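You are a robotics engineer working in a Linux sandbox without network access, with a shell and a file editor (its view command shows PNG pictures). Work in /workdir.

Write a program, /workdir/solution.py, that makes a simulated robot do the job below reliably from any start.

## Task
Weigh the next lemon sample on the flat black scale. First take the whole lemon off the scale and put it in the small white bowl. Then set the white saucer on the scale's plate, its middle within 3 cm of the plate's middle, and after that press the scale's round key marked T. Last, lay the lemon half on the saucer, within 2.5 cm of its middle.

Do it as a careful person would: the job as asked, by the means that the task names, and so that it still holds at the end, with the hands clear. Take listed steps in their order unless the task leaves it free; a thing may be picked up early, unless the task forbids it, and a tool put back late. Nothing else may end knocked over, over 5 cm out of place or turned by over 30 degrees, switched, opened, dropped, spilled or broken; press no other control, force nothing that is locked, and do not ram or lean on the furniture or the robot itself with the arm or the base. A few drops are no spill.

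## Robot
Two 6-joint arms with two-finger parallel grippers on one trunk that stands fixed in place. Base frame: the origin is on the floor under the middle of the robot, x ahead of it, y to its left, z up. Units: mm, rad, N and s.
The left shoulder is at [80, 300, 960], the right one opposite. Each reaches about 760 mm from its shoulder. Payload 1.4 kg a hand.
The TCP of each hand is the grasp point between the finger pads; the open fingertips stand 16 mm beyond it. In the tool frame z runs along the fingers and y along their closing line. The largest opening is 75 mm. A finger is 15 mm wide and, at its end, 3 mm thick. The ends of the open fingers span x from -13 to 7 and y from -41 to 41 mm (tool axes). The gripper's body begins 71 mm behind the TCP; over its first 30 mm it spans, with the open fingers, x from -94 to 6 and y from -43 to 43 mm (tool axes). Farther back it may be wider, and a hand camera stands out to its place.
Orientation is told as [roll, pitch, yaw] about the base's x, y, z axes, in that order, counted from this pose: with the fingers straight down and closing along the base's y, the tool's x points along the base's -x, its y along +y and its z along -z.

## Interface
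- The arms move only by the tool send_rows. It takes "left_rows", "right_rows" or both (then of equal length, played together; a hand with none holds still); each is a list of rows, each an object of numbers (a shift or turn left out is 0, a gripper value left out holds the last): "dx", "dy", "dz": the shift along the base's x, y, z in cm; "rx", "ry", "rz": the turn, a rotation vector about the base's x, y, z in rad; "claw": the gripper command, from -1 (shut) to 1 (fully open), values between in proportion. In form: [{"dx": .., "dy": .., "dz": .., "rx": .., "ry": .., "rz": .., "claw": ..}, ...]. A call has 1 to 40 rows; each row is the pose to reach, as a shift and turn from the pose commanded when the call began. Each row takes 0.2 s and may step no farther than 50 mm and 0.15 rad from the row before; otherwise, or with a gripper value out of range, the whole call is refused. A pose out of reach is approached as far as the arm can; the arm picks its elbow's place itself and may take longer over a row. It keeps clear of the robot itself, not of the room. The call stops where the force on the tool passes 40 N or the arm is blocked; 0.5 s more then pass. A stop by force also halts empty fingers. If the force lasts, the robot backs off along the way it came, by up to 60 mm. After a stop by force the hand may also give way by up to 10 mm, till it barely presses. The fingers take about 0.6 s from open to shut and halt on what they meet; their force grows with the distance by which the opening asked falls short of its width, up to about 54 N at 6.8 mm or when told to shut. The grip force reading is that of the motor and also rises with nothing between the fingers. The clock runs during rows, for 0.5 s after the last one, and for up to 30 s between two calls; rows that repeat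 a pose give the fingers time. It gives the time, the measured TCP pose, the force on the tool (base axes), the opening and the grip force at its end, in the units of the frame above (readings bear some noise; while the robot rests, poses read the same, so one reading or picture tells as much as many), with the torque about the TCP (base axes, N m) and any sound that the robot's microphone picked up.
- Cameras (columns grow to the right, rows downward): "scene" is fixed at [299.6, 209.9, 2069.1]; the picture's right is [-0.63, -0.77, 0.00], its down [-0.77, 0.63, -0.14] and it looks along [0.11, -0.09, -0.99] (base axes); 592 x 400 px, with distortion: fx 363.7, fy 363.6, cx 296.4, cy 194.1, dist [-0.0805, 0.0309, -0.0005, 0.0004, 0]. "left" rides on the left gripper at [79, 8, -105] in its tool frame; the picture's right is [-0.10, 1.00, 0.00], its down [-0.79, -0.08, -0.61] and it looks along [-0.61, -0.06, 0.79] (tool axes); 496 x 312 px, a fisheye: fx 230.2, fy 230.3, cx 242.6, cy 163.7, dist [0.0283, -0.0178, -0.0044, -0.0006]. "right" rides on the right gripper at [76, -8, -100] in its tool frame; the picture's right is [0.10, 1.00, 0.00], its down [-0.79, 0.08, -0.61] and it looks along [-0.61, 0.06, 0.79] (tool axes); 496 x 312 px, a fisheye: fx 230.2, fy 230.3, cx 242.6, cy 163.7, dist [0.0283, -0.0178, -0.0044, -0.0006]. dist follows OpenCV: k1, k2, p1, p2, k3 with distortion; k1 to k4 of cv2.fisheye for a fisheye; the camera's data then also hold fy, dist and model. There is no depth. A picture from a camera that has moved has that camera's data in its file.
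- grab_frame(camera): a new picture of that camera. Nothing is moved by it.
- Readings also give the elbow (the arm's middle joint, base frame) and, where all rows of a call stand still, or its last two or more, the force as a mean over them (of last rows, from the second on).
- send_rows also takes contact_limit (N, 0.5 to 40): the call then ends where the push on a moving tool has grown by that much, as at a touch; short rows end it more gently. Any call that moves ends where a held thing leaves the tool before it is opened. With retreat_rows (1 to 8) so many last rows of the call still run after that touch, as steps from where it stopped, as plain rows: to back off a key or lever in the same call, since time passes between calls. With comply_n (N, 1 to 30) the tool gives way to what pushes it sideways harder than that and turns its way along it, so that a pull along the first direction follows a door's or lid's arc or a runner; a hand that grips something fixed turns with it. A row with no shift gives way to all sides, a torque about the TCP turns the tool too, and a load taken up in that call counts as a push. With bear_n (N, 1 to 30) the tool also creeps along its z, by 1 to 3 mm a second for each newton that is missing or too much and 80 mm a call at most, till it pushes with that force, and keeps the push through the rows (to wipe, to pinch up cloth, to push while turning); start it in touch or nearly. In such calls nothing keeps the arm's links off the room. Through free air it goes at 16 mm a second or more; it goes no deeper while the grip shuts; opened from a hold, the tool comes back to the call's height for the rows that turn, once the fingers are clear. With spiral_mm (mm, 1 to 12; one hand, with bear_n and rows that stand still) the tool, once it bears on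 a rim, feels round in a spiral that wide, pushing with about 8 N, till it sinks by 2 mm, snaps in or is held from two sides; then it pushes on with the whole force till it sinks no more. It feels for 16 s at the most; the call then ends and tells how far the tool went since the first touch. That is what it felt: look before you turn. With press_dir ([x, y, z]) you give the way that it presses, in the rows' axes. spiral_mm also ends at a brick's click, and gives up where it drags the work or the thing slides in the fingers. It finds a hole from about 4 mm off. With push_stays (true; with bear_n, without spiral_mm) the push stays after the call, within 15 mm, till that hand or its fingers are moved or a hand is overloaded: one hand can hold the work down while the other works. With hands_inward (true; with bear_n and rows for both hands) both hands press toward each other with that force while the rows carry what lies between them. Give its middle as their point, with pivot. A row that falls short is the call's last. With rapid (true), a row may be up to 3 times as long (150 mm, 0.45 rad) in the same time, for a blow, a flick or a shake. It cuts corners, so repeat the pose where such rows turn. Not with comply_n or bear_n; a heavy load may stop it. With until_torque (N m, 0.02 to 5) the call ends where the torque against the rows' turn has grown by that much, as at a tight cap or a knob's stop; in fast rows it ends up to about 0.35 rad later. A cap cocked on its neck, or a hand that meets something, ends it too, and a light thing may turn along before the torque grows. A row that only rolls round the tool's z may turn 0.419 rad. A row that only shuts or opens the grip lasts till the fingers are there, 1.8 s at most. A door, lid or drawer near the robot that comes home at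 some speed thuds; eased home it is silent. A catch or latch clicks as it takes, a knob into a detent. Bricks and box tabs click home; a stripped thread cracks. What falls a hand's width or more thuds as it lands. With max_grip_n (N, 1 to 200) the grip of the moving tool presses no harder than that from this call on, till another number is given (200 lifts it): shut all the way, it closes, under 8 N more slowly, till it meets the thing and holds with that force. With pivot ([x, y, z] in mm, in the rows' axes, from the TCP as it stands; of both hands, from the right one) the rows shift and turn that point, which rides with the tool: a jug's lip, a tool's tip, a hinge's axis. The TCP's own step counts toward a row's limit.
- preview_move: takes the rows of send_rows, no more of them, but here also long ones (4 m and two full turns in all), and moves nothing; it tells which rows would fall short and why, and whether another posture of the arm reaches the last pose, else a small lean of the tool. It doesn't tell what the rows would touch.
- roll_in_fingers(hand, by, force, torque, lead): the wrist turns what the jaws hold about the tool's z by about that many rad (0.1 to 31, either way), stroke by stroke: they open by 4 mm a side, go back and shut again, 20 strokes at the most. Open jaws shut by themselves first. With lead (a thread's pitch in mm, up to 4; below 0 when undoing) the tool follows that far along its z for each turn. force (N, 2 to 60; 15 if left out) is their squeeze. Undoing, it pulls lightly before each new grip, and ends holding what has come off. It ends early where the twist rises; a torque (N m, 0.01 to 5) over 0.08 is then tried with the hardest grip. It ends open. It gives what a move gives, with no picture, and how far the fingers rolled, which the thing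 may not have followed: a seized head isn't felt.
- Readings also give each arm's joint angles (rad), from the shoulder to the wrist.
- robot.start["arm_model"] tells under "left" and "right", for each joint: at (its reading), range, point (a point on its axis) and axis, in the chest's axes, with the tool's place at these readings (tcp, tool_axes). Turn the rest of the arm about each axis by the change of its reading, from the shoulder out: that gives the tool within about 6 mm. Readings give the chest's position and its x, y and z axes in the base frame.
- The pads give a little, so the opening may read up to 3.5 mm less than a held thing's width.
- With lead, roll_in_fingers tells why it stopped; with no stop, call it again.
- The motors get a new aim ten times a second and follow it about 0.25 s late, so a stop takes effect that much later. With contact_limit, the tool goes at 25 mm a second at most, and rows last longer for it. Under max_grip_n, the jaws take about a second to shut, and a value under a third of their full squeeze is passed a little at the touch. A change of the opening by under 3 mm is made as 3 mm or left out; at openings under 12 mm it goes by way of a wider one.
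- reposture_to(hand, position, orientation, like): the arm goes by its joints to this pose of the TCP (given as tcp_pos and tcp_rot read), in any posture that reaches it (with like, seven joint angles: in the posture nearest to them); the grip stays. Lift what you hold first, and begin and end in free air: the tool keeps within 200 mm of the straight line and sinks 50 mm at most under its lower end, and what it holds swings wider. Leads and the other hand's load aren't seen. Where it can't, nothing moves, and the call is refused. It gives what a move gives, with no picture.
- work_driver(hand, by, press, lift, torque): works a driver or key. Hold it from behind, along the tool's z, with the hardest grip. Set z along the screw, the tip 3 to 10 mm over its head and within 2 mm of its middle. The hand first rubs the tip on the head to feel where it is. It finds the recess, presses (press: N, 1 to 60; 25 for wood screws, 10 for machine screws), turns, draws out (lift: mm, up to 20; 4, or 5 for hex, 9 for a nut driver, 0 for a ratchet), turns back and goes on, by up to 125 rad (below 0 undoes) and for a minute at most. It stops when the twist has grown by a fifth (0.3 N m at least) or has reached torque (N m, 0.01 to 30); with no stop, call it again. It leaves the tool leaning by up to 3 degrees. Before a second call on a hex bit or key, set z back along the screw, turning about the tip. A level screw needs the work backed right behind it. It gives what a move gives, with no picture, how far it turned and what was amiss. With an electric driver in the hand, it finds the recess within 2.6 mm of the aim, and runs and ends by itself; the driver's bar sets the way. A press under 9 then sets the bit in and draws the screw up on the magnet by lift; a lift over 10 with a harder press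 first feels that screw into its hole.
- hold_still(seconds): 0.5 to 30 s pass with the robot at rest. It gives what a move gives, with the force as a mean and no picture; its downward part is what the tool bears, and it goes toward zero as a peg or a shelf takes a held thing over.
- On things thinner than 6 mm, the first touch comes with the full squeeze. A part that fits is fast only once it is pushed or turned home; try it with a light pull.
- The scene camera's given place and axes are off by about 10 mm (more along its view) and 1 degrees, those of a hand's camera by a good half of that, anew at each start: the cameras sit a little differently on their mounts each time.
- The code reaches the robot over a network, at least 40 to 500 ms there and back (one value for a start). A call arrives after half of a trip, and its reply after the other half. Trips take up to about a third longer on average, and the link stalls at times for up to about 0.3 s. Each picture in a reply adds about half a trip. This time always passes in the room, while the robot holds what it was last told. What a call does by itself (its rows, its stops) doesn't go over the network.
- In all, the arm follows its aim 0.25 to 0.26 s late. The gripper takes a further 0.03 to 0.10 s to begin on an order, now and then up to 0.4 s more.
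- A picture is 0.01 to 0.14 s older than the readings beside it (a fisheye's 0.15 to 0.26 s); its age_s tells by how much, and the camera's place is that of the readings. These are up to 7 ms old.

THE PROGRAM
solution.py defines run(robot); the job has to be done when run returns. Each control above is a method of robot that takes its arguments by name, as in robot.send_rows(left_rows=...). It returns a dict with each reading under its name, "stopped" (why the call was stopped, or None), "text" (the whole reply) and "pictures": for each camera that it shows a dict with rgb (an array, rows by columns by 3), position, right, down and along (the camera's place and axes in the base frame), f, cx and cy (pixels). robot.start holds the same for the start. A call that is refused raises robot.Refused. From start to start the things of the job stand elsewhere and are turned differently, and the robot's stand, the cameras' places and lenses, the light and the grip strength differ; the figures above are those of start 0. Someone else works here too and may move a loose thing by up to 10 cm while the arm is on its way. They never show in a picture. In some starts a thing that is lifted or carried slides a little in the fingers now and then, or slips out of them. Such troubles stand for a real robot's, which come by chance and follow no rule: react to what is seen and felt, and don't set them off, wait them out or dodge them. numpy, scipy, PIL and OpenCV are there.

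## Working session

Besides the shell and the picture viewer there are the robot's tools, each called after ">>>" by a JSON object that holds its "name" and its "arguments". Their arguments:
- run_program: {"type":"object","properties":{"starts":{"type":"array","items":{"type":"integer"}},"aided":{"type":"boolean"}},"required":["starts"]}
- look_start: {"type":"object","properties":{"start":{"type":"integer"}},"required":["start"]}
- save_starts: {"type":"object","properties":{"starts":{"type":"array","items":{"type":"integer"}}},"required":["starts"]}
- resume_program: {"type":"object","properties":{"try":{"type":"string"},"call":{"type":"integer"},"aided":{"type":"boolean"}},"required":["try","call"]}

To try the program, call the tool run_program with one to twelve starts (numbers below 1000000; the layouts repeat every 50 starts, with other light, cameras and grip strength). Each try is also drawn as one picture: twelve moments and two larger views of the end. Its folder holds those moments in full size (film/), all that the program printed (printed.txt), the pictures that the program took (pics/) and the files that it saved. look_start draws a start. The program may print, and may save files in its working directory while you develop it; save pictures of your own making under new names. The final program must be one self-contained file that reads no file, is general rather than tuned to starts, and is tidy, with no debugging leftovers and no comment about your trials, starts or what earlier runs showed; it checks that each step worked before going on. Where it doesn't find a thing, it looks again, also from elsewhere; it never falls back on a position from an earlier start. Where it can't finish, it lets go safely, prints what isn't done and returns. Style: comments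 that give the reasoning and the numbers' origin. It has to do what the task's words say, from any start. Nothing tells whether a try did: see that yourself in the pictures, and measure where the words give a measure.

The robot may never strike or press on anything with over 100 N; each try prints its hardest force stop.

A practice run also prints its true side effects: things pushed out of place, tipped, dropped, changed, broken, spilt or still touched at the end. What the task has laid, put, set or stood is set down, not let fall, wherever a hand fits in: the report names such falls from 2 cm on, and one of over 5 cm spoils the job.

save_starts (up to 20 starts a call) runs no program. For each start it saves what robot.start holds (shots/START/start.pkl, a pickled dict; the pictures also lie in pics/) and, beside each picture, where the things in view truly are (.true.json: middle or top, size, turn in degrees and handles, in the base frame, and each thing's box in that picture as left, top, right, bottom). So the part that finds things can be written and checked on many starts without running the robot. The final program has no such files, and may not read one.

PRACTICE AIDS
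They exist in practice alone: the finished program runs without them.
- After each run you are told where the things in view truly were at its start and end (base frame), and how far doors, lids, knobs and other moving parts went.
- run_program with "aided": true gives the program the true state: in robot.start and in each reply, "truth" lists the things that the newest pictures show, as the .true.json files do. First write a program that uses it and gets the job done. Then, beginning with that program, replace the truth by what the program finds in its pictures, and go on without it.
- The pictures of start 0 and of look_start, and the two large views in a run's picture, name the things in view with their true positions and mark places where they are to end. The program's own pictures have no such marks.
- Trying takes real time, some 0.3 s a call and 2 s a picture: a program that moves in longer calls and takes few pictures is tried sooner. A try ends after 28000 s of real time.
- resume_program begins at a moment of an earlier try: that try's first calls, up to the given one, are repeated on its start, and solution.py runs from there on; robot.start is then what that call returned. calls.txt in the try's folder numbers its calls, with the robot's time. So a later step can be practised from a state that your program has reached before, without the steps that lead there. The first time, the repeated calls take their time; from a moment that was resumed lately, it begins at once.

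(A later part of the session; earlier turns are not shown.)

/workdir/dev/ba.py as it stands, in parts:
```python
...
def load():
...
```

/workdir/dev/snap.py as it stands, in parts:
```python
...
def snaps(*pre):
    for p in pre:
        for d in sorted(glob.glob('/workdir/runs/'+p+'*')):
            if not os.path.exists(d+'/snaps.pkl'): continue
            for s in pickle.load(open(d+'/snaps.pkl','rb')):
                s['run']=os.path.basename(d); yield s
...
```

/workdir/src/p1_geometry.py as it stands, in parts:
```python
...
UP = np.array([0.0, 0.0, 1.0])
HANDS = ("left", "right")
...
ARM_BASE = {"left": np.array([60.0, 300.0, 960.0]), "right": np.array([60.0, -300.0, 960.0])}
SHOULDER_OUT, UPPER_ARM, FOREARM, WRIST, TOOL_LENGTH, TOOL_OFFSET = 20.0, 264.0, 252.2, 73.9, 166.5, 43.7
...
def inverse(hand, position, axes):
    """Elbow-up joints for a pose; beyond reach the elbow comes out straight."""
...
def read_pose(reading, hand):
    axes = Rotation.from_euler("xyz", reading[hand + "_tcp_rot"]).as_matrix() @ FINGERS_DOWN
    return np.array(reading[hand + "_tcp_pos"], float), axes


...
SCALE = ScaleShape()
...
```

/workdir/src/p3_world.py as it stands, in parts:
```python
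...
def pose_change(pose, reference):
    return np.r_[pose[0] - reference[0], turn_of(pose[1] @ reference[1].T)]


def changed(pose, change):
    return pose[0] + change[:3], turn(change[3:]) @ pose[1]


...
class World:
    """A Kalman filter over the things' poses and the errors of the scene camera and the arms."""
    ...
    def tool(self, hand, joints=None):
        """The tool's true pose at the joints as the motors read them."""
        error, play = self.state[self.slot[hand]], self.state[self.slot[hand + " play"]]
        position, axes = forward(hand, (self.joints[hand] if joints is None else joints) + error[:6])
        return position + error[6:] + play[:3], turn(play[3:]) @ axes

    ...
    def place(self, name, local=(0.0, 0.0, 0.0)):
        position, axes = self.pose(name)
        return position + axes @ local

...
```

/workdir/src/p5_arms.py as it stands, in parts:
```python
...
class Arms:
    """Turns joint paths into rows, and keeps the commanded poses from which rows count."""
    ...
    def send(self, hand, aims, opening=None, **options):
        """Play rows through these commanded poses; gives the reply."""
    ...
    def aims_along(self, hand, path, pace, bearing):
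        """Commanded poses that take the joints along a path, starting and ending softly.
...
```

```bash
cd /workdir; cat > dev/t34b.py <<'E'
import pickle,sys,glob,numpy as np
exec(open('src/p1_geometry.py').read())
np.set_printoptions(precision=3,suppress=True,linewidth=220)
for d in ['runs/015_start34','runs/015_start33','runs/012_start2']:
    start,log=pickle.load(open(d+'/log.pkl','rb'))
    print(d,[k for k in start if k not in('pictures','truth','text')])
    am=start['arm_model']['right']
    print({k:v for k,v in am.items() if k!='joints'} if isinstance(am,dict) else am)
    if isinstance(am,dict) and 'joints' in am:
        for j in am['joints']: print('  ',j)
start,log=pickle.load(open('runs/015_start34/log.pkl','rb'))
for i in (24,43,74,75,76,83): print(i,log[i][2]['text']); print()
E
python3 dev/t34b.py
```

```text
runs/015_start34 ['stopped', 't', 'left_tcp_pos', 'left_tcp_rot', 'left_ft_force', 'left_moment', 'left_finger_gap', 'left_grasp_force', 'left_joint angles', 'left_elbow', 'right_tcp_pos', 'right_tcp_rot', 'right_ft_force', 'right_moment', 'right_finger_gap', 'right_grasp_force', 'right_joint angles', 'right_elbow', 'chest position', 'chest axes', 'arm_model']
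{'at': [-0.63966, 0.02129, 0.0, 1.58685, 1.42192, 1.57516, -0.64385], 'range': [[-2.58309, 3.01942], [-1.53589, 2.05949], [0.0, 0.0], [0.03491, 3.05433], [-1.53589, 1.53589], [0.03491, 3.10669], [-2.05949, 2.05949]], 'point': [[60.0, -300.0, -40.9], [76.1, -311.9, 0.0], [76.1, -311.9, 0.0], [80.6, -315.3, 263.9], [278.8, -462.8, 314.7], [316.9, -491.1, 245.6], [288.4, -470.2, 206.1]], 'axis': [[0.0, 0.0, 1.0], [0.5969, 0.8023, 0.0], [0.0, 0.0, 0.0], [0.5969, 0.8023, 0.0], [0.5969, 0.8023, 0.0], [-0.7973, 0.5932, -0.1112], [0.0866, -0.0699, -0.9938]], 'slides': [False, False, False, False, False, False, False], 'tcp': [255.9, -479.6, 72.1], 'tool_axes': [[-0.9962, -0.0071, -0.0863], [-0.001, 0.9975, -0.0703], [0.0866, -0.0699, -0.9938]]}
runs/015_start33 ['stopped', 't', 'left_tcp_pos', 'left_tcp_rot', 'left_ft_force', 'left_moment', 'left_finger_gap', 'left_grasp_force', 'left_joint angles', 'left_elbow', 'right_tcp_pos', 'right_tcp_rot', 'right_ft_force', 'right_moment', 'right_finger_gap', 'right_grasp_force', 'right_joint angles', 'right_elbow', 'chest position', 'chest axes', 'arm_model']
{'at': [-0.63198, 0.02374, 0.0, 1.58441, 1.52751, 1.58092, -0.62762], 'range': [[-2.58309, 3.01942], [-1.53589, 2.05949], [0.0, 0.0], [0.03491, 3.05433], [-1.53589, 1.53589], [0.03491, 3.10669], [-2.05949, 2.05949]], 'point': [[60.0, -300.0, -40.9], [76.2, -311.8, 0.0], [76.2, -311.8, 0.0], [81.2, -315.5, 263.9], [280.6, -461.4, 314.8], [312.8, -485.1, 241.0], [280.9, -462.1, 205.5]], 'axis': [[0.0, 0.0, 1.0], [0.5907, 0.8069, 0.0], [0.0, 0.0, 0.0], [0.5907, 0.8069, 0.0], [0.5907, 0.8069, 0.0], [-0.8069, 0.5907, -0.006], [-0.0011, -0.0117, -0.9999]], 'slides': [False, False, False, False, False, False, False], 'tcp': [236.7, -463.5, 74.5], 'tool_axes': [[-1.0, 0.0043, 0.0011], [0.0043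, 0.9999, -0.0117], [-0.0011, -0.0117, -0.9999]]}
runs/012_start2 ['stopped', 't', 'left_tcp_pos', 'left_tcp_rot', 'left_ft_force', 'left_moment', 'left_finger_gap', 'left_grasp_force', 'left_joint angles', 'left_elbow', 'right_tcp_pos', 'right_tcp_rot', 'right_ft_force', 'right_moment', 'right_finger_gap', 'right_grasp_force', 'right_joint angles', 'right_elbow', 'chest position', 'chest axes', 'arm_model']
{'at': [-0.63181, 0.02601, 0.0, 1.58563, 1.53013, 1.5769, -0.6271], 'range': [[-2.58309, 3.01942], [-1.53589, 2.05949], [0.0, 0.0], [0.03491, 3.05433], [-1.53589, 1.53589], [0.03491, 3.10669], [-2.05949, 2.05949]], 'point': [[60.0, -300.0, -40.9], [76.2, -311.8, 0.0], [76.2, -311.8, 0.0], [81.7, -315.9, 263.9], [281.2, -461.9, 313.9], [313.0, -485.2, 239.8], [281.0, -462.1, 204.6]], 'axis': [[0.0, 0.0, 1.0], [0.5907, 0.8069, 0.0], [0.0, 0.0, 0.0], [0.5907, 0.8069, 0.0], [0.5907, 0.8069, 0.0], [-0.8069, 0.5907, 0.0002], [-0.0038, -0.0047, -1.0]], 'slides': [False, False, False, False, False, False, False], 'tcp': [236.6, -462.5, 73.7], 'tool_axes': [[-1.0, 0.0048, 0.0037], [0.0047, 1.0, -0.0047], [-0.0038, -0.0047, -1.0]]}
24 t: 57.9
left_tcp_pos: [266.6, 300.6, 1038.7]
left_tcp_rot: [-0.01, -0.378, 0.044]
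left_ft_force: [0.9, -0.6, -0.1]
left_mean force: [0.79, 0.03, 1.1]
left_moment: [0.01, -0.01, 0.0]
left_finger_gap: 75.0
left_grasp_force: 0.2
left_joint angles: [-0.009, -0.398, 0.0, 1.908, 1.253, 1.574, 0.033]
left_elbow: [-22.0, 298.9, 1203.0]
right_tcp_pos: [615.8, 6.2, 1017.1]
right_tcp_rot: [-0.583, -0.819, 1.761]
right_ft_force: [7.6, 3.0, 1.7]
right_mean force: [-32.99, -13.55, -14.98]
right_moment: [-0.05, 0.1, -0.02]
right_finger_gap: 52.5
right_grasp_force: 21.5
right_joint angles: [0.428, 0.906, 0.0, 0.627, 0.737, 1.091, -0.846]
right_elbow: [267.1, -205.1, 1123.1]
right joints allow a turn about the tool's z of: [0.175, -1.222]
chest position: [-0.1, 0.1, 960.0]
chest axes: [[1.0, 0.0, 0.0], [0.0, 1.0, 0.0], [0.0, 0.0, 1.0]]
stops so far: 1, the hardest at 40 N
stopped in row 12 (right hand): the force on the tool passed its limit at 40 N (the readings are from after the stop); the commanded pose is now the measured one

43 t: 90.0
left_tcp_pos: [297.4, 145.3, 1089.3]
left_tcp_rot: [-0.01, -0.55, -0.529]
left_ft_force: [0.4, -0.1, 0.5]
left_mean force: [-1.91, 1.43, -2.3]
left_moment: [0.03, 0.03, 0.0]
left_finger_gap: 75.0
left_grasp_force: 0.2
left_joint angles: [0.581, -0.216, 0.0, 1.621, 1.187, 1.588, 0.045]
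left_elbow: [29.0, 320.0, 1218.1]
right_tcp_pos: [668.5, -208.3, 1051.7]
right_tcp_rot: [0.218, -0.906, -0.187]
right_ft_force: [-8.0, -0.9, -6.4]
right_mean force: [-13.21, -1.79, -7.13]
right_moment: [-0.02, 0.03, -0.03]
right_finger_gap: 52.5
right_grasp_force: 21.5
right_joint angles: [0.148, 0.833, 0.0, 0.6, 0.785, 1.618, 0.204]
right_elbow: [273.0, -268.0, 1138.1]
right joints allow a turn about the tool's z of: [1.745, -2.269]
chest position: [-0.1, 0.1, 960.0]
chest axes: [[1.0, 0.0, 0.0], [0.0, 1.0, 0.0], [0.0, 0.0, 1.0]]
stops so far: 6, the hardest at 40 N
stopped in row 25 (right hand): the arm was blocked; the commanded pose is now the measured one

74 t: 163.2
left_tcp_pos: [263.1, 297.9, 1046.0]
left_tcp_rot: [-0.005, -0.363, 0.026]
left_ft_force: [0.0, -0.4, 0.5]
left_mean force: [0.56, -0.25, 0.54]
left_moment: [0.03, 0.02, -0.01]
left_finger_gap: 75.0
left_grasp_force: 0.0
left_joint angles: [0.009, -0.387, 0.0, 1.869, 1.297, 1.578, 0.033]
left_elbow: [-20.1, 301.0, 1203.9]
right_tcp_pos: [472.0, 205.0, 999.6]
right_tcp_rot: [-1.295, 0.094, 2.939]
right_ft_force: [-4.2, -4.3, 0.2]
right_mean force: [-5.4, -6.03, 0.57]
right_moment: [0.06, -0.09, 0.05]
right_finger_gap: 24.8
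right_grasp_force: 0.0
right_joint angles: [0.822, 0.686, 0.0, 1.538, -0.339, 1.073, -1.824]
right_elbow: [187.0, -163.1, 1164.2]
right joints allow a turn about the tool's z of: [3.84, -0.175]
chest position: [-0.1, 0.1, 960.0]
chest axes: [[1.0, 0.0, 0.0], [0.0, 1.0, 0.0], [0.0, 0.0, 1.0]]
stops so far: 7, the hardest at 40 N

75 t: 165.0
left_tcp_pos: [263.1, 297.9, 1046.0]
left_tcp_rot: [-0.005, -0.363, 0.026]
left_ft_force: [-0.3, -0.1, -0.1]
left_mean force: [0.63, -0.2, 0.65]
left_moment: [-0.03, 0.0, -0.01]
left_finger_gap: 75.0
left_grasp_force: 0.1
left_joint angles: [0.009, -0.387, 0.0, 1.869, 1.297, 1.578, 0.033]
left_elbow: [-20.1, 301.0, 1203.9]
right_tcp_pos: [470.9, 203.1, 994.4]
right_tcp_rot: [-1.29, 0.091, 2.945]
right_ft_force: [-0.7, -0.4, -0.3]
right_mean force: [3.02, 3.21, -0.61]
right_moment: [-0.07, -0.01, -0.02]
right_finger_gap: 24.8
right_grasp_force: 0.0
right_joint angles: [0.819, 0.686, 0.0, 1.553, -0.347, 1.065, -1.824]
right_elbow: [187.9, -162.9, 1163.9]
right joints allow a turn about the tool's z of: [3.84, -0.175]
chest position: [-0.1, 0.1, 960.0]
chest axes: [[1.0, 0.0, 0.0], [0.0, 1.0, 0.0], [0.0, 0.0, 1.0]]
stops so far: 8, the hardest at 40 N
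stopped in row 4 (right hand): the arm was blocked; the commanded pose is now the measured one

76 t: 166.9
left_tcp_pos: [263.1, 297.9, 1046.0]
left_tcp_rot: [-0.005, -0.363, 0.026]
left_ft_force: [-0.1, 0.0, 0.8]
left_mean force: [0.13, -0.27, -0.14]
left_moment: [0.02, 0.02, -0.01]
left_finger_gap: 75.0
left_grasp_force: 0.1
left_joint angles: [0.009, -0.387, 0.0, 1.869, 1.297, 1.578, 0.033]
left_elbow: [-20.1, 301.0, 1203.9]
right_tcp_pos: [470.9, 203.1, 994.5]
right_tcp_rot: [-1.291, 0.091, 2.945]
right_ft_force: [-0.4, -1.5, -0.1]
right_mean force: [-0.24, -0.19, 0.1]
right_moment: [0.0, -0.01, 0.0]
right_finger_gap: 24.8
right_grasp_force: 0.0
right_joint angles: [0.819, 0.686, 0.0, 1.553, -0.347, 1.065, -1.824]
right_elbow: [187.9, -162.9, 1163.9]
right joints allow a turn about the tool's z of: [3.84, -0.175]
chest position: [-0.1, 0.1, 960.0]
chest axes: [[1.0, 0.0, 0.0], [0.0, 1.0, 0.0], [0.0, 0.0, 1.0]]
stops so far: 9, the hardest at 40 N
stopped in row 4 (right hand): the arm was blocked; the commanded pose is now the measured one

83 t: 194.2
left_tcp_pos: [263.1, 297.9, 1046.0]
left_tcp_rot: [-0.005, -0.363, 0.026]
left_ft_force: [0.0, 0.0, 0.1]
left_mean force: [-0.02, -0.2, 0.19]
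left_moment: [0.02, -0.01, 0.0]
left_finger_gap: 75.0
left_grasp_force: 0.1
left_joint angles: [0.009, -0.387, 0.0, 1.869, 1.297, 1.578, 0.033]
left_elbow: [-20.1, 301.0, 1203.9]
right_tcp_pos: [385.9, 150.3, 1032.9]
right_tcp_rot: [1.325, 0.028, -0.71]
right_ft_force: [-0.2, -0.1, -0.4]
right_mean force: [-3.35, -5.14, 0.48]
right_moment: [0.04, -0.01, 0.01]
right_finger_gap: 24.6
right_grasp_force: 0.1
right_joint angles: [0.864, 0.307, 0.0, 2.005, -0.496, 1.569, 1.599]
right_elbow: [124.8, -223.8, 1211.9]
right joints allow a turn about the tool's z of: [0.349, -3.665]
chest position: [-0.1, 0.1, 960.0]
chest axes: [[1.0, 0.0, 0.0], [0.0, 1.0, 0.0], [0.0, 0.0, 1.0]]
stops so far: 11, the hardest at 40 N
stopped in row 31 (right hand): the arm was blocked; the commanded pose is now the measured one
```

```bash
cd /workdir; cat dev/snap.py | head -40; cat > dev/t34c.py <<'E'
import pickle,sys,glob,numpy as np
exec(''.join(open(p).read() for p in sorted(glob.glob('src/p[1-3]*.py'))))
np.set_printoptions(precision=3,suppress=True,linewidth=220)
d=sys.argv[1]
start,log=pickle.load(open(d+'/log.pkl','rb'))
snaps=pickle.load(open(d+'/snaps.pkl','rb'))
W=World.__new__(World); W.__dict__=pickle.loads(snaps[-1]['world'])
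for h in HANDS: print(h,np.degrees(W.state[W.slot[h]][:6]),W.state[W.slot[h]][6:])
h='right'; aim=read_pose(start,h)
for i,(k,a,r) in enumerate(log):
    if k!='rows' or h+'_rows' not in a: continue
    rows=a[h+'_rows']; poses=[changed(aim,np.array([w[c] for c in('dx','dy','dz','rx','ry','rz')])*[10,10,10,1,1,1]) for w in rows]
    q=np.array([inverse(h,*p) for p in poses]); m=read_pose(r,h); qm=inverse(h,*m); true=W.tool(h,qm)
    e=pose_change(poses[-1],true); e2=pose_change(poses[-1],m)
    print(i,'%.1f'%r['t'],(r['stopped'] or '')[15:58].ljust(43),'cmd-true %.0f mm %.1f deg'%(np.linalg.norm(e[:3]),np.degrees(np.linalg.norm(e[3:]))),'cmd-read %.0f'%np.linalg.norm(e2[:3]),'elbow cmd min %.3f end %.3f read %.3f'%(q[:,2].min(),q[-1,2],qm[2]),'meanF %.0f'%np.linalg.norm(r.get(h+'_mean force',0)))
    aim=m if r['stopped'] else poses[-1]
E
python3 dev/t34c.py runs/015_start34
```

```text
exec(open('/workdir/dev/lib.py').read())
def snaps(*pre):
    for p in pre:
        for d in sorted(glob.glob('/workdir/runs/'+p+'*')):
            if not os.path.exists(d+'/snaps.pkl'): continue
            for s in pickle.load(open(d+'/snaps.pkl','rb')):
                s['run']=os.path.basename(d); yield s
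def world_of(s):
    W=World.__new__(World); W.__dict__.update(pickle.loads(s['world']))
    if s['run']<'014' and 'half' in W.anchor:
        p,A=W.own_pose('half'); W.anchor['half']=(p+18.5*A[:,2],A); W.state[W.slot['half']]=0
    return W
def view_of(s):
    W=world_of(s); return W,W.new_view(s['camera'],s['picture'])
left [ 1.03   0.031 -0.024  1.054 -0.675  3.485] [ 0.182 -5.621 -4.549]
right [-0.988  1.645 -0.535  9.345  2.525 -2.784] [24.466 -5.972 -7.365]
1 8.3                                             cmd-true 18 mm 11.1 deg cmd-read 2 elbow cmd min 1.603 end 1.922 read 1.920 meanF 4
5 22.0                                             cmd-true 42 mm 10.6 deg cmd-read 4 elbow cmd min 1.866 end 1.885 read 1.877 meanF 1
7 24.8                                             cmd-true 42 mm 11.3 deg cmd-read 2 elbow cmd min 1.892 end 2.032 read 2.028 meanF 4
9 28.8                                             cmd-true 20 mm 10.5 deg cmd-read 2 elbow cmd min 1.926 end 1.941 read 1.938 meanF 2
11 39.2                                             cmd-true 41 mm 8.6 deg cmd-read 6 elbow cmd min 0.949 end 0.949 read 0.961 meanF 9
13 42.3                                             cmd-true 43 mm 8.5 deg cmd-read 6 elbow cmd min 0.850 end 0.850 read 0.860 meanF 11
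15 44.7                                             cmd-true 43 mm 8.9 deg cmd-read 7 elbow cmd min 0.800 end 0.800 read 0.798 meanF 10
17 46.8                                             cmd-true 43 mm 8.6 deg cmd-read 9 elbow cmd min 0.743 end 0.743 read 0.747 meanF 4
18 48.2                                             cmd-true 40 mm 8.4 deg cmd-read 12 elbow cmd min 0.736 end 0.736 read 0.736 meanF 14
19 49.5                                             cmd-true 35 mm 7.4 deg cmd-read 17 elbow cmd min 0.751 end 0.753 read 0.724 meanF 6
20 51.1                                             cmd-true 40 mm 7.6 deg cmd-read 11 elbow cmd min 0.757 end 0.770 read 0.758 meanF 11
22 52.9                                             cmd-true 37 mm 7.9 deg cmd-read 14 elbow cmd min 0.741 end 0.741 read 0.738 meanF 12
23 55.0                                             cmd-true 37 mm 7.8 deg cmd-read 13 elbow cmd min 0.741 end 0.741 read 0.733 meanF 2
24 57.9 12 (right hand): the force on the tool pass cmd-true 73 mm 13.3 deg cmd-read 28 elbow cmd min 0.575 end 0.575 read 0.634 meanF 39
26 64.6 29 (right hand): the force on the tool pass cmd-true 73 mm 16.0 deg cmd-read 29 elbow cmd min 0.642 end 0.674 read 0.640 meanF 37
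29 69.2 17 (right hand): the force on the tool pass cmd-true 73 mm 16.8 deg cmd-read 25 elbow cmd min 0.604 end 0.625 read 0.633 meanF 32
32 72.6                                             cmd-true 42 mm 11.8 deg cmd-read 9 elbow cmd min 0.621 end 0.621 read 0.612 meanF 1
34 74.8 5 (right hand): the force on the tool passe cmd-true 72 mm 15.6 deg cmd-read 25 elbow cmd min 0.521 end 0.521 read 0.622 meanF 0
37 77.8 9 (right hand): the force on the tool passe cmd-true 106 mm 49.2 deg cmd-read 63 elbow cmd min 0.523 end 0.613 read 0.646 meanF 0
43 90.0 25 (right hand): the arm was blocked; the c cmd-true 50 mm 11.1 deg cmd-read 5 elbow cmd min 0.590 end 0.590 read 0.606 meanF 15
48 101.8                                             cmd-true 86 mm 15.1 deg cmd-read 42 elbow cmd min 0.543 end 0.543 read 0.717 meanF 9
52 112.9                                             cmd-true 74 mm 13.2 deg cmd-read 33 elbow cmd min 0.558 end 1.019 read 1.186 meanF 0
53 117.1                                             cmd-true 78 mm 12.5 deg cmd-read 33 elbow cmd min 0.380 end 0.380 read 0.846 meanF 9
56 125.5                                             cmd-true 75 mm 16.3 deg cmd-read 31 elbow cmd min 0.241 end 0.420 read 0.606 meanF 4
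58 127.7                                             cmd-true 87 mm 17.0 deg cmd-read 42 elbow cmd min 0.402 end 0.402 read 0.607 meanF 2
60 130.0                                             cmd-true 82 mm 17.1 deg cmd-read 38 elbow cmd min 0.420 end 0.492 read 0.625 meanF 9
62 133.1                                             cmd-true 69 mm 14.6 deg cmd-read 24 elbow cmd min 0.500 end 0.783 read 0.842 meanF 14
63 134.7                                             cmd-true 63 mm 13.5 deg cmd-read 17 elbow cmd min 0.783 end 0.783 read 0.838 meanF 1
64 137.8                                             cmd-true 64 mm 14.8 deg cmd-read 21 elbow cmd min 0.576 end 0.576 read 0.695 meanF 6
65 143.6                                             cmd-true 48 mm 14.2 deg cmd-read 26 elbow cmd min 0.596 end 1.816 read 1.902 meanF 4
67 152.5                                             cmd-true 81 mm 9.6 deg cmd-read 28 elbow cmd min 1.816 end 1.868 read 1.990 meanF 0
68 156.1                                             cmd-true 81 mm 8.2 deg cmd-read 27 elbow cmd min 1.704 end 1.704 read 1.845 meanF 5
70 158.8                                             cmd-true 78 mm 7.0 deg cmd-read 22 elbow cmd min 1.565 end 1.565 read 1.699 meanF 6
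72 161.1                                             cmd-true 79 mm 7.1 deg cmd-read 22 elbow cmd min 1.480 end 1.480 read 1.613 meanF 6
74 163.2                                             cmd-true 77 mm 7.2 deg cmd-read 19 elbow cmd min 1.416 end 1.416 read 1.536 meanF 8
75 165.0 4 (right hand): the arm was blocked; the co cmd-true 85 mm 8.1 deg cmd-read 28 elbow cmd min 1.434 end 1.440 read 1.551 meanF 4
76 166.9 4 (right hand): the arm was blocked; the co cmd-true 60 mm 9.4 deg cmd-read 0 elbow cmd min 1.551 end 1.551 read 1.552 meanF 0
77 170.4 12 (right hand): the arm was blocked; the c cmd-true 65 mm 10.1 deg cmd-read 9 elbow cmd min 1.563 end 1.735 read 1.735 meanF 6
78 171.7                                             cmd-true 58 mm 9.3 deg cmd-read 0 elbow cmd min 1.735 end 1.735 read 1.735 meanF 0
79 174.5                                             cmd-true 57 mm 9.1 deg cmd-read 4 elbow cmd min 1.745 end 1.876 read 1.869 meanF 7
80 183.1                                             cmd-true 30 mm 11.3 deg cmd-read 1 elbow cmd min 1.878 end 1.959 read 1.956 meanF 0
81 186.7                                             cmd-true 25 mm 11.4 deg cmd-read 3 elbow cmd min 1.915 end 1.915 read 1.921 meanF 2
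83 194.2 31 (right hand): the arm was blocked; the c cmd-true 63 mm 11.3 deg cmd-read 4 elbow cmd min 1.928 end 2.000 read 2.007 meanF 6
84 196.1 4 (right hand): the arm was blocked; the co cmd-true 62 mm 10.8 deg cmd-read 1 elbow cmd min 2.007 end 2.007 read 2.007 meanF 0
85 199.4 11 (right hand): the arm was blocked; the c cmd-true 61 mm 10.6 deg cmd-read 4 elbow cmd min 2.019 end 2.170 read 2.160 meanF 4
86 206.2                                             cmd-true 24 mm 10.9 deg cmd-read 1 elbow cmd min 1.908 end 1.908 read 1.913 meanF 3
```

```bash
cd /workdir; cat > dev/t_elb2.py <<'E'
import pickle,sys,glob,numpy as np
exec(''.join(open(p).read() for p in sorted(glob.glob('src/p[1-3]*.py'))))
np.set_printoptions(precision=1,suppress=True,linewidth=220)
for d in sorted(glob.glob('runs/01[2-5]_*')):
    try: start,log=pickle.load(open(d+'/log.pkl','rb'))
    except Exception as e: continue
    snaps=pickle.load(open(d+'/snaps.pkl','rb'))
    W=World.__new__(World); W.__dict__=pickle.loads(snaps[-1]['world'])
    out=[]
    for h in ('left','right'):
        R=np.array([(r[h+'_joint angles'][3],np.linalg.norm(r.get(h+'_mean force',0)),np.linalg.norm(W.tool(h,inverse(h,*read_pose(r,h)))[0]-r[h+'_tcp_pos'])) for k,a,r in log if k=='rows' and h+'_rows' in a and 'contact_limit' not in a])
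        i=R[:,1].argmax()
        out.append('%s maxmeanF %4.1f at elbow %.2f (min %.2f) off %2.0f q %s'%(h[0],R[i,1],R[i,0],R[:,0].min(),R[:,2].max(),str(np.degrees(W.state[W.slot[h]][:6])).ljust(32)))
    print(d[5:].ljust(12),' | '.join(out))
start,log=pickle.load(open('runs/015_start34/log.pkl','rb'))
for i in (24,26,29,34,37,43,44,45): 
    k,a,r=log[i]
    if k=='rows': print(i,list(a),r.get('right_mean force'),r['right_ft_force'],r['right_joint angles'],r['stopped'])
E
python3 dev/t_elb2.py
```

```text
012_start10  l maxmeanF 12.3 at elbow 0.86 (min 0.68) off 15 q [ 0.5  0.5 -0.1  2.7 -0.4 -1.5]  | r maxmeanF  9.9 at elbow 0.92 (min 0.62) off 17 q [-0.2  0.3 -0.5 -2.5  0.5  1. ] 
012_start12  l maxmeanF  6.2 at elbow 2.24 (min 1.64) off  7 q [-0.  -0.1  0.4 -0.6  1.9  2. ]  | r maxmeanF 11.8 at elbow 0.69 (min 0.55) off 12 q [ 0.2  0.5 -0.7  3.7  0.3 -2.8] 
012_start2   l maxmeanF  7.0 at elbow 1.77 (min 1.76) off  8 q [-0.1  0.3  0.1 -0.1  0.6  4.4]  | r maxmeanF 12.3 at elbow 0.69 (min 0.45) off  8 q [-0.4  0.4 -0.1 -1.6  0.3 -1. ] 
012_start27  l maxmeanF  9.2 at elbow 0.92 (min 0.68) off 12 q [ 0.3  0.4  0.  -2.6  1.7  3.7]  | r maxmeanF 10.3 at elbow 0.74 (min 0.61) off  5 q [ 0.5 -0.1 -0.2  1.4 -1.5  3.4] 
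012_start4   l maxmeanF  4.0 at elbow 1.61 (min 1.61) off  7 q [-0.2  0.8  0.2  1.6 -0.2  3.2]  | r maxmeanF 12.1 at elbow 0.73 (min 0.59) off 11 q [-0.8  0.4  0.9 -1.6  2.3  0.2] 
012_start5   l maxmeanF  7.2 at elbow 1.92 (min 1.62) off  6 q [ 0.6  0.6 -0.   0.2 -1.7  3.1]  | r maxmeanF 12.2 at elbow 0.69 (min 0.65) off 11 q [-0.3  0.7 -0.5  2.2 -0.1 -0.1] 
012_start7   l maxmeanF 10.7 at elbow 1.04 (min 0.62) off 11 q [-0.2  0.5  0.2  0.1  1.4 -0.1]  | r maxmeanF  8.5 at elbow 0.96 (min 0.63) off 14 q [-0.3  0.6 -0.5 -2.9  1.1  2. ] 
012_start74  l maxmeanF  6.0 at elbow 2.24 (min 1.63) off  7 q [ 0.6  0.7  0.5  0.1 -1.4 -1.5]  | r maxmeanF 11.5 at elbow 0.82 (min 0.61) off  6 q [-0.1  0.2 -0.5  2.3  0.2  4.6] 
013_start10  l maxmeanF 11.5 at elbow 0.85 (min 0.66) off 17 q [ 0.4  0.3  0.1  2.7 -0.5 -1.7]  | r maxmeanF 10.0 at elbow 0.74 (min 0.47) off 17 q [-0.1  0.3 -0.9 -2.3  0.3  1. ] 
013_start13  l maxmeanF  6.2 at elbow 2.78 (min 1.65) off 22 q [-0.8  0.   0.3  2.9 -0.9 -1.7]  | r maxmeanF  8.7 at elbow 0.71 (min 0.52) off  7 q [-0.1 -0.2  0.1 -0.9 -1.6 -1.3] 
013_start14  l maxmeanF 10.2 at elbow 1.01 (min 0.62) off 20 q [ 0.3  1.  -0.6 -3.8 -0.8  1.3]  | r maxmeanF 11.3 at elbow 0.59 (min 0.56) off  8 q [ 0.5  0.7  0.3  0.3 -0.8 -0.1] 
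013_start16  l maxmeanF  3.9 at elbow 1.60 (min 1.60) off  9 q [ 0.1  0.6  0.3  2.1 -0.1 -0.5]  | r maxmeanF 14.7 at elbow 0.81 (min 0.56) off 30 q [ 0.   0.5 -0.1  4.  -1.9  0.6] 
013_start17  l maxmeanF  3.7 at elbow 1.87 (min 1.85) off 13 q [ 0.1  0.5  0.  -1.2 -0.1 -2. ]  | r maxmeanF 10.9 at elbow 0.78 (min 0.62) off 19 q [-0.4  1.1  0.6  1.1 -0.5  1.2] 
013_start19  l maxmeanF  7.9 at elbow 1.09 (min 0.99) off 17 q [-0.   0.8  0.3 -2.3 -0.6  1. ]  | r maxmeanF 10.9 at elbow 0.79 (min 0.57) off 16 q [-0.1  0.5 -0.4  2.4 -0.9 -3.3] 
013_start20  l maxmeanF  3.2 at elbow 1.87 (min 1.81) off 26 q [-0.2  0.2 -0.4 -3.7 -0.3  1. ]  | r maxmeanF 12.1 at elbow 0.83 (min 0.63) off 11 q [-0.4  0.1  0.2 -2.1  0.5  0.6] 
013_start21  l maxmeanF 12.2 at elbow 0.71 (min 0.67) off  9 q [ 0.4  0.4 -0.3 -0.3 -0.7  1.8]  | r maxmeanF 11.3 at elbow 0.67 (min 0.66) off 13 q [ 0.8  0.4  0.6 -1.3 -2.4  0.1] 
013_start23  l maxmeanF  6.4 at elbow 2.15 (min 1.63) off 25 q [ 0.5 -0.   0.3 -4.8 -0.  -0.2]  | r maxmeanF 10.4 at elbow 0.72 (min 0.59) off  9 q [ 0.8  0.4 -0.8 -0.9 -2.3  4.2] 
013_start26  l maxmeanF 11.9 at elbow 0.85 (min 0.72) off 16 q [ 0.7  0.8  0.   1.7 -2.9 -1.2]  | r maxmeanF 10.4 at elbow 0.87 (min 0.47) off 17 q [-0.4  0.1  0.7  1.8  0.3 -0.6] 
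014_start14  l maxmeanF 12.9 at elbow 0.83 (min 0.64) off 21 q [ 0.5  0.5 -0.9 -3.6 -1.   1.1]  | r maxmeanF 10.7 at elbow 0.75 (min 0.56) off  5 q [ 0.3  0.4 -0.4  1.1 -0.8 -0.5] 
014_start17  l maxmeanF  5.7 at elbow 2.16 (min 1.84) off  9 q [ 0.3  0.1  0.1 -1.9 -0.8 -1.6]  | r maxmeanF 11.7 at elbow 0.66 (min 0.61) off 10 q [-0.2  0.5 -0.4  2.  -0.8  1. ] 
014_start19  l maxmeanF  5.5 at elbow 2.51 (min 1.64) off 18 q [-0.3  0.5  0.4 -2.2 -0.7  0.8]  | r maxmeanF 10.7 at elbow 0.65 (min 0.61) off 16 q [-0.   0.5 -0.9  2.9 -0.9 -3.5] 
014_start21  l maxmeanF  6.8 at elbow 2.02 (min 1.83) off  8 q [ 0.6  0.1 -0.  -1.  -0.6  1.8]  | r maxmeanF 12.2 at elbow 0.68 (min 0.64) off 15 q [ 0.7  0.3 -0.6 -0.  -2.2 -0.3] 
014_start32  l maxmeanF 11.7 at elbow 0.80 (min 0.58) off 17 q [ 0.6  0.3  0.2  2.7 -0.5 -0.7]  | r maxmeanF 10.9 at elbow 0.70 (min 0.61) off  7 q [-0.9  0.9 -0.4 -0.2  1.3 -3. ] 
014_start35  l maxmeanF  6.2 at elbow 1.96 (min 0.63) off 18 q [ 0.9  0.1  0.9  1.9 -0.3 -0.1]  | r maxmeanF 12.0 at elbow 0.85 (min 0.61) off  8 q [-0.2  0.9 -0.5  0.1  1.2 -1.8] 
014_start48  l maxmeanF 11.6 at elbow 0.68 (min 0.67) off  7 q [-0.1  0.4  0.4 -0.8  2.  -0.2]  | r maxmeanF 10.8 at elbow 0.71 (min 0.59) off 14 q [ 0.6  0.5 -0.4 -2.  -1.3  0.2] 
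015_start29  l maxmeanF  6.2 at elbow 1.95 (min 1.63) off 10 q [-0.1  0.2  0.3  0.8  1.9  0.3]  | r maxmeanF 12.4 at elbow 0.81 (min 0.66) off  7 q [-0.2  0.1 -0.4 -0.4  1.5  0.3] 
015_start30  l maxmeanF 13.3 at elbow 0.72 (min 0.65) off 20 q [ 0.1  0.4  0.   2.9 -0.8  0. ]  | r maxmeanF 12.4 at elbow 0.78 (min 0.64) off  8 q [-0.1  0.1 -0.1  1.8 -1.5  0.9] 
015_start31  l maxmeanF  6.5 at elbow 1.81 (min 1.62) off 13 q [ 0.2  0.7  0.3  0.6  0.1 -6.6]  | r maxmeanF 12.7 at elbow 0.65 (min 0.63) off  7 q [ 0.3  0.4  0.  -1.2 -1.3  3. ] 
015_start33  l maxmeanF  6.2 at elbow 2.82 (min 1.84) off 12 q [-0.3  0.7 -0.1 -1.4 -0.  -1.5]  | r maxmeanF  9.9 at elbow 0.64 (min 0.55) off  8 q [ 0.3  0.2 -0.3  2.2 -1.9 -1.3] 
015_start34  l maxmeanF  4.5 at elbow 1.62 (min 1.62) off  7 q [ 1.   0.  -0.   1.1 -0.7  3.5]  | r maxmeanF 38.7 at elbow 0.63 (min 0.60) off 62 q [-1.   1.6 -0.5  9.3  2.5 -2.8] 
015_start36  l maxmeanF 11.6 at elbow 0.80 (min 0.64) off 15 q [ 0.5  0.2  0.3 -1.9  1.  -0.5]  | r maxmeanF 11.3 at elbow 0.75 (min 0.58) off  5 q [ 0.4  0.4 -0.3  0.8  0.9 -2.4] 
015_start37  l maxmeanF  4.4 at elbow 1.58 (min 1.58) off 10 q [-0.1  0.2  0.1  2.2  0.7 -1.5]  | r maxmeanF 10.3 at elbow 0.76 (min 0.65) off 14 q [ 0.4 -0.1  0.7 -2.   1.5 -1.8] 
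015_start38  l maxmeanF  6.3 at elbow 1.92 (min 1.67) off 11 q [-0.3  0.6  0.1  1.2  2.1  3.4]  | r maxmeanF 12.5 at elbow 0.81 (min 0.60) off  6 q [-0.   0.4 -0.1 -1.4  0.4 -0.1] 
015_start39  l maxmeanF  6.6 at elbow 2.00 (min 1.64) off 18 q [ 0.2  0.2  0.3 -3.4 -0.8 -1.7]  | r maxmeanF 11.2 at elbow 0.76 (min 0.52) off 10 q [ 0.3  0.1  0.  -1.7 -1.  -4.1] 
015_start40  l maxmeanF  5.9 at elbow 2.24 (min 1.62) off 25 q [-0.1  0.3  0.2  3.2  1.1  2.9]  | r maxmeanF 10.8 at elbow 0.87 (min 0.68) off  6 q [ 0.1  0.3 -0.4 -1.  -1.3 -1.3] 
24 ['right_rows'] [-32.99, -13.55, -14.98] [7.6, 3.0, 1.7] [0.428, 0.906, 0.0, 0.627, 0.737, 1.091, -0.846] stopped in row 12 (right hand): the force on the tool passed its limit at 40 N (the readings are from after the stop); the commanded pose is now the measured one
26 ['right_rows'] [-32.01, -3.38, -18.29] [12.0, 0.8, 2.9] [0.119, 0.85, 0.0, 0.635, 0.77, 1.442, -0.049] stopped in row 29 (right hand): the force on the tool passed its limit at 40 N (the readings are from after the stop); the commanded pose is now the measured one
29 ['right_rows'] [-26.06, -7.71, -16.11] [13.2, 3.1, 4.1] [0.23, 0.841, 0.0, 0.632, 0.778, 1.97, 0.36] stopped in row 17 (right hand): the force on the tool passed its limit at 40 N (the readings are from after the stop); the commanded pose is now the measured one
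34 ['right_rows'] None [15.2, 4.8, 3.5] [0.279, 0.904, 0.0, 0.618, 0.74, 2.208, 0.597] stopped in row 5 (right hand): the force on the tool passed its limit at 40 N (the readings are from after the stop); the commanded pose is now the measured one
37 ['right_rows'] None [-14.0, -4.7, -8.0] [0.244, 0.89, 0.0, 0.644, 0.81, 2.025, 0.442] stopped in row 9 (right hand): the force on the tool passed its limit at 40 N (the readings are from after the stop); the commanded pose is now the measured one
43 ['right_rows'] [-13.21, -1.79, -7.13] [-8.0, -0.9, -6.4] [0.148, 0.833, 0.0, 0.6, 0.785, 1.618, 0.204] stopped in row 25 (right hand): the arm was blocked; the commanded pose is now the measured one
44 ['left_rows'] None [6.9, 0.9, 0.2] [0.15, 0.864, 0.0, 0.654, 0.813, 1.618, 0.206] stopped in row 3 (right hand): the force on the tool passed its limit at 40 N (the readings are from after the stop); the commanded pose is now the measured one
45 ['left_rows'] [14.55, 2.14, 2.75] [14.6, 2.3, 2.5] [0.148, 0.874, 0.0, 0.648, 0.803, 1.618, 0.206] None
```

```bash
cd /workdir; cat src/p1_geometry.py src/p2_vision.py src/p3_world.py src/p5_arms.py > solution.py; cat >> solution.py <<'E'

def run(robot):
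    np.set_printoptions(precision=3, suppress=True, linewidth=200)
    W = World(robot.start); A = Arms(robot, W); h = "right"
    def go(q, pace):
        q = np.array(q, float); part = np.linspace(0, 1, 12)[1:, None]
        aims = A.aims_along(h, W.joints[h] + part * (q - W.joints[h]), pace, False); aims += aims[-1:] * 2
        for i in range(0, len(aims), 40):
            r = A.send(h, aims[i:i + 40])
            if r["stopped"]: break
        print(q[1:4], "->", W.joints[h][1:4], "mean", r.get(h + "_mean force"), (r["stopped"] or "")[:60])
        return r["stopped"]
    go([-0.3, 0.0, 1.5, 1.0, 0, 0], 25)
    for sh, wp in ((0.55, 0.75), (0.45, 1.2), (0.6, 0.2)):
        go([-0.1, sh, 0.9, wp, 0, 0], 25)
        for e in (0.75, 0.66, 0.62, 0.58, 0.54, 0.5, 0.46):
            if go([-0.1, sh, e, wp, 0, 0], 10): break
E
```

```text
(no output)
```

>>> {"name": "run_program", "arguments": {"starts": [34], "aided": true}}

```text
start 34: the program ran to its end; ended at 51 s after 17 calls; force stops 2, the hardest at 40 N; side effects: none; picture: runs/016_start34/film.png
truly, at the start (base frame, mm): lemon middle [627.0, -9.0, 966.0]; sugar bowl middle [681.0, -220.0, 941.0], turned -90.0 degrees; saucer middle [505.0, 257.0, 930.0], turned 106.0 degrees; kitchen scale pan top [629.0, 0.0, 938.0], turned -90.0 degrees; kitchen scale tare button middle [525.0, -55.0, 939.0], slid to -0.0 (shut 0.0, open 2.0); lemon half middle [512.0, -253.0, 939.0], turned 80.0 degrees; blender start key middle [516.0, 430.0, 982.0], slid to -0.0 (shut 0.0, open 4.0); blender jar middle [613.0, 430.0, 1165.0], turned -90.0 degrees; blender sound hood middle [616.0, 430.0, 1288.0], turned to -0.0 degrees (shut 0.0, open 95.0); kitchen scale middle [611.0, 0.0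, 929.0], turned -90.0 degrees
truly, at the end (base frame, mm): lemon middle [627.0, -9.0, 966.0]; sugar bowl middle [681.0, -220.0, 941.0], turned -90.0 degrees; saucer middle [505.0, 257.0, 930.0], turned 106.0 degrees; kitchen scale tare button middle [525.0, -55.0, 939.0], slid to -0.0 (shut 0.0, open 2.0); lemon half middle [512.0, -253.0, 939.0], turned 80.0 degrees; blender start key middle [516.0, 430.0, 982.0], slid to -0.0 (shut 0.0, open 4.0); cocoa tin lid middle [860.0, -320.0, 1021.0], turned -90.0 degrees; coffee box middle [800.0, -480.0, 1005.0], turned -98.0 degrees; cocoa tin middle [860.0, -320.0, 963.0], turned -90.0 degrees; recipe block middle [800.0, -120.0, 1015.0], turned -90.0 degrees; blender jar middle [613.0, 430.0, 1165.0], turned -90.0 degrees; blender sound hood middle [616.0, 430.0, 1288.0], turned to -0.0 degrees (shut 0.0, open 95.0); kettle middle [675.0, -713.0, 1034.0], turned -70.0 degrees; kitchen scale middle [611.0, 0.0, 929.0], turned -90.0 degrees
truly, parts that move: kitchen scale tare button slides from 0 (shut) to 2 (open) mm: -0 at the start, -0 to -0 on the way, -0 at the end; blender start key slides from 0 (shut) to 4 (open) mm: -0 at the start, -0 to -0 on the way, -0 at the end; blender sound hood turns from 0 (shut) to 95 (open) degrees: -0 at the start, -0 to -0 on the way, -0 at the end; kettle lid turns from 0 (shut) to 82 (open) degrees: -0 at the start, -0 to -0 on the way, -0 at the end; kettle switch turns from 0 (shut) to 14 (open) degrees: 0 at the start, 0 to 0 on the way, 0 at the end
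[0.  1.5 1. ] -> [-0.002  1.503  0.999] mean [-0.08, -0.61, -0.74] 
[0.55 0.9  0.75] -> [0.548 0.889 0.751] mean [0.64, -0.76, 1.1] 
[0.55 0.75 0.75] -> [0.55  0.741 0.743] mean [-8.36, 0.6, -6.33] 
[0.55 0.66 0.75] -> [0.552 0.647 0.755] mean [-8.27, 0.26, -6.2] 
[0.55 0.62 0.75] -> [0.553 0.595 0.758] mean [-4.02, 0.3, -4.12] 
[0.55 0.58 0.75] -> [0.541 0.566 0.746] mean [-3.93, 0.05, -3.66] 
[0.55 0.54 0.75] -> [0.58  0.562 0.782] mean None stopped in row 6 (right hand): the force on the tool passed 
[0.45 0.9  1.2 ] -> [0.421 0.904 1.199] mean [5.34, -0.13, 3.52] 
[0.45 0.75 1.2 ] -> [0.429 0.749 1.198] mean [-0.52, -0.21, -0.33] 
[0.45 0.66 1.2 ] -> [0.436 0.631 1.207] mean [-7.68, 0.37, -7.87] 
[0.45 0.62 1.2 ] -> [0.438 0.589 1.195] mean [-7.12, 0.72, -7.17] 
[0.45 0.58 1.2 ] -> [0.455 0.544 1.215] mean [3.0, -0.6, 2.94] 
[0.45 0.54 1.2 ] -> [0.448 0.493 1.21 ] mean [4.46, -1.2, 3.97] 
[0.45 0.5  1.2 ] -> [0.485 0.519 1.203] mean [-25.15, 1.91, -33.15] stopped in row 7 (right hand): the force on the tool passed 
[0.6 0.9 0.2] -> [0.548 0.948 0.147] mean [-3.19, -0.09, 0.22] 
[0.6  0.75 0.2 ] -> [0.571 0.757 0.163] mean [-3.44, 0.65, -2.18] 
[0.6  0.66 0.2 ] -> [0.589 0.651 0.17 ] mean [-7.34, 0.12, -6.26] stopped in row 10 (right hand): the arm was blocked; the com
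```

```bash
cd /workdir; cat > dev/t_elb3.py <<'E'
import pickle,sys,glob,numpy as np
exec(''.join(open(p).read() for p in sorted(glob.glob('src/p[1-3]*.py'))))
np.set_printoptions(precision=1,suppress=True,linewidth=220)
def reserve(hand,position,axes):
    x, z = axes[..., 0], axes[..., 2]
    root = position - TOOL_LENGTH * z - TOOL_OFFSET * x - ARM_BASE[hand]
    yaw = np.arctan2(root[..., 1], root[..., 0]); cos, sin = np.cos(yaw), np.sin(yaw)
    total = np.arctan2(z[..., 0] * cos + z[..., 1] * sin, z[..., 2]) % (2 * np.pi)
    out = np.hypot(root[..., 0], root[..., 1]) - SHOULDER_OUT - WRIST * np.sin(total)
    up = root[..., 2] - WRIST * np.cos(total)
    return UPPER_ARM+FOREARM-np.hypot(out,up)
pts=[]
for d in sorted(glob.glob('runs/01[2-5]_*')):
    try: start,log=pickle.load(open(d+'/log.pkl','rb'))
    except Exception as e: continue
    snaps=pickle.load(open(d+'/snaps.pkl','rb'))
    W=World.__new__(World); W.__dict__=pickle.loads(snaps[-1]['world'])
    T=snaps[-1]['truth']; off=W.place('scale',SCALE.key-2*UP)-T['kitchen scale tare button']['centre']
    out=[]
    for h in ('left','right'):
        R=[]
        for k,a,r in log:
            if k=='rows' and h+'_rows' in a and 'contact_limit' not in a:
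                p,A=W.tool(h,inverse(h,*read_pose(r,h)))
                R.append((reserve(h,*read_pose(r,h)),reserve(h,p-off,A),np.linalg.norm(r.get(h+'_mean force',0)),r['t'],bool(r['stopped'])))
        R=np.array(R); i=R[:,1].argmin(); pts+=[(*x,d.endswith('34')) for x in R if x[0]<60]
        if R[i,0]<60: out.append('%s read %.1f true %.1f F %.0f'%(h[0],*R[i,:3]))
        if d.endswith('34') and h=='right': R34=R
    print(d[5:].ljust(12),off,' | '.join(out))
print(R34[R34[:,0]<30])
E
python3 dev/t_elb3.py
```

```text
012_start10  [ 0.6 -0.5 -0. ] l read 12.6 true 8.2 F 3 | r read 9.4 true 18.9 F 5
012_start12  [0.4 1.6 0.1] r read 5.9 true -2.6 F 10
012_start2   [ 1.1 -3.5  0. ] r read 3.1 true 7.0 F 3
012_start27  [ 2.9  0.3 -0. ] l read 12.5 true 13.1 F 2 | r read 9.3 true 7.1 F 6
012_start4   [-2.6 -0.4  0. ] r read 8.3 true 9.5 F 8
012_start5   [ 3.2 -3.8  0. ] r read 10.6 true 5.6 F 3
012_start7   [ 5.9 -9.   0. ] l read 9.4 true 7.9 F 1 | r read 10.0 true 22.2 F 6
012_start74  [0.5 4.1 0.1] r read 8.7 true 4.4 F 9
013_start10  [ 0.7 -0.5 -0. ] l read 11.4 true 7.2 F 2 | r read 3.3 true 12.9 F 8
013_start13  [ 2.2  3.3 -0. ] r read 5.0 true 7.6 F 5
013_start14  [-0.1  2.2 -0. ] l read 9.8 true 21.8 F 2 | r read 6.9 true 3.7 F 7
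013_start16  [ 4.9 -4.3 -0. ] r read 6.6 true -3.3 F 2
013_start17  [6.8 0.4 0.1] r read 9.2 true 3.1 F 9
013_start19  [ -4.3 -11.1  -0.1] l read 36.0 true 37.3 F 8 | r read 7.9 true 0.6 F 1
013_start20  [ 0.7 -2.2  0. ] r read 9.8 true 18.9 F 5
013_start21  [ 1.4  8.5 -0. ] l read 12.3 true 14.1 F 10 | r read 11.9 true 11.2 F 11
013_start23  [ 7.5  3.  -0. ] r read 8.4 true 14.7 F 0
013_start26  [ 4.   0.5 -0.1] l read 17.1 true 13.2 F 3 | r read 3.8 true -3.8 F 4
014_start14  [-1.9  0.2 -0. ] l read 10.7 true 24.4 F 2 | r read 6.3 true 3.4 F 2
014_start17  [ 7.4 -0.7 -0.1] r read 9.2 true 5.4 F 10
014_start19  [ -5.3 -10.8  -0.1] r read 8.7 true 1.9 F 6
014_start21  [ 3.1  9.6 -0.1] r read 10.2 true 9.9 F 8
014_start32  [ 0.9 -0.1  0. ] l read 7.5 true -0.1 F 11 | r read 9.1 true 9.0 F 9
014_start35  [2.1 5.5 0. ] l read 10.5 true 2.1 F 2 | r read 9.1 true 8.9 F 7
014_start48  [ 0.7  4.7 -0. ] l read 12.6 true 12.7 F 12 | r read 8.1 true 15.2 F 7
015_start29  [ 5.9 -1.9 -0. ] r read 11.2 true 15.6 F 3
015_start30  [ 5.1 -1.  -0.1] l read 11.2 true 4.7 F 6 | r read 10.3 true 7.0 F 4
015_start31  [ 2.5 -0.5  0. ] r read 10.2 true 11.8 F 2
015_start33  [-4.7  0.8 -0. ] r read 6.0 true 0.0 F 7
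015_start34  [ 1.7 -3.2  0. ] r read 8.6 true -7.4 F 15
015_start36  [-4.1  2.7 -0. ] l read 10.7 true 17.1 F 3 | r read 7.4 true 5.7 F 8
015_start37  [ 0.5  9.5 -0. ] r read 11.9 true 13.4 F 7
015_start38  [ 4.8 -1.6 -0. ] r read 8.4 true 13.2 F 7
015_start39  [ 2.3  2.2 -0. ] r read 5.1 true 9.0 F 3
015_start40  [ 4.  -3.9 -0. ] r read 13.0 true 16.0 F 2
[[ 24.6   8.5  10.6  42.3   0. ]
 [ 19.9   3.5   9.9  44.7   0. ]
 [ 16.5  -0.    4.5  46.8   0. ]
 [ 15.8  -0.7  14.5  48.2   0. ]
 [ 15.   -1.6   6.3  49.5   0. ]
 [ 17.2   0.7  10.8  51.1   0. ]
 [ 15.9  -0.7  11.6  52.9   0. ]
 [ 15.6  -1.2   1.9  55.    0. ]
 [ 10.   -6.1  38.7  57.9   1. ]
 [ 10.3  -6.7  37.   64.6   1. ]
 [  9.9  -5.9  31.6  69.2   1. ]
 [  8.9  -5.9   1.1  72.6   0. ]
 [  9.4  -6.7   0.   74.8   1. ]
 [ 10.6  -5.9   0.   77.8   1. ]
 [  8.6  -7.4  15.1  90.    1. ]
 [ 14.6  -1.6   9.1 101.8   0. ]
 [ 23.5   7.1   9.1 117.1   0. ]
 [  8.6  -5.2   4.  125.5   0. ]
 [  8.6  -6.    2.3 127.7   0. ]
 [  9.5  -5.9   8.7 130.    0. ]
 [ 23.2   6.6  13.8 133.1   0. ]
 [ 22.9   6.4   1.4 134.7   0. ]
 [ 13.3  -0.9   5.7 137.8   0. ]]
```

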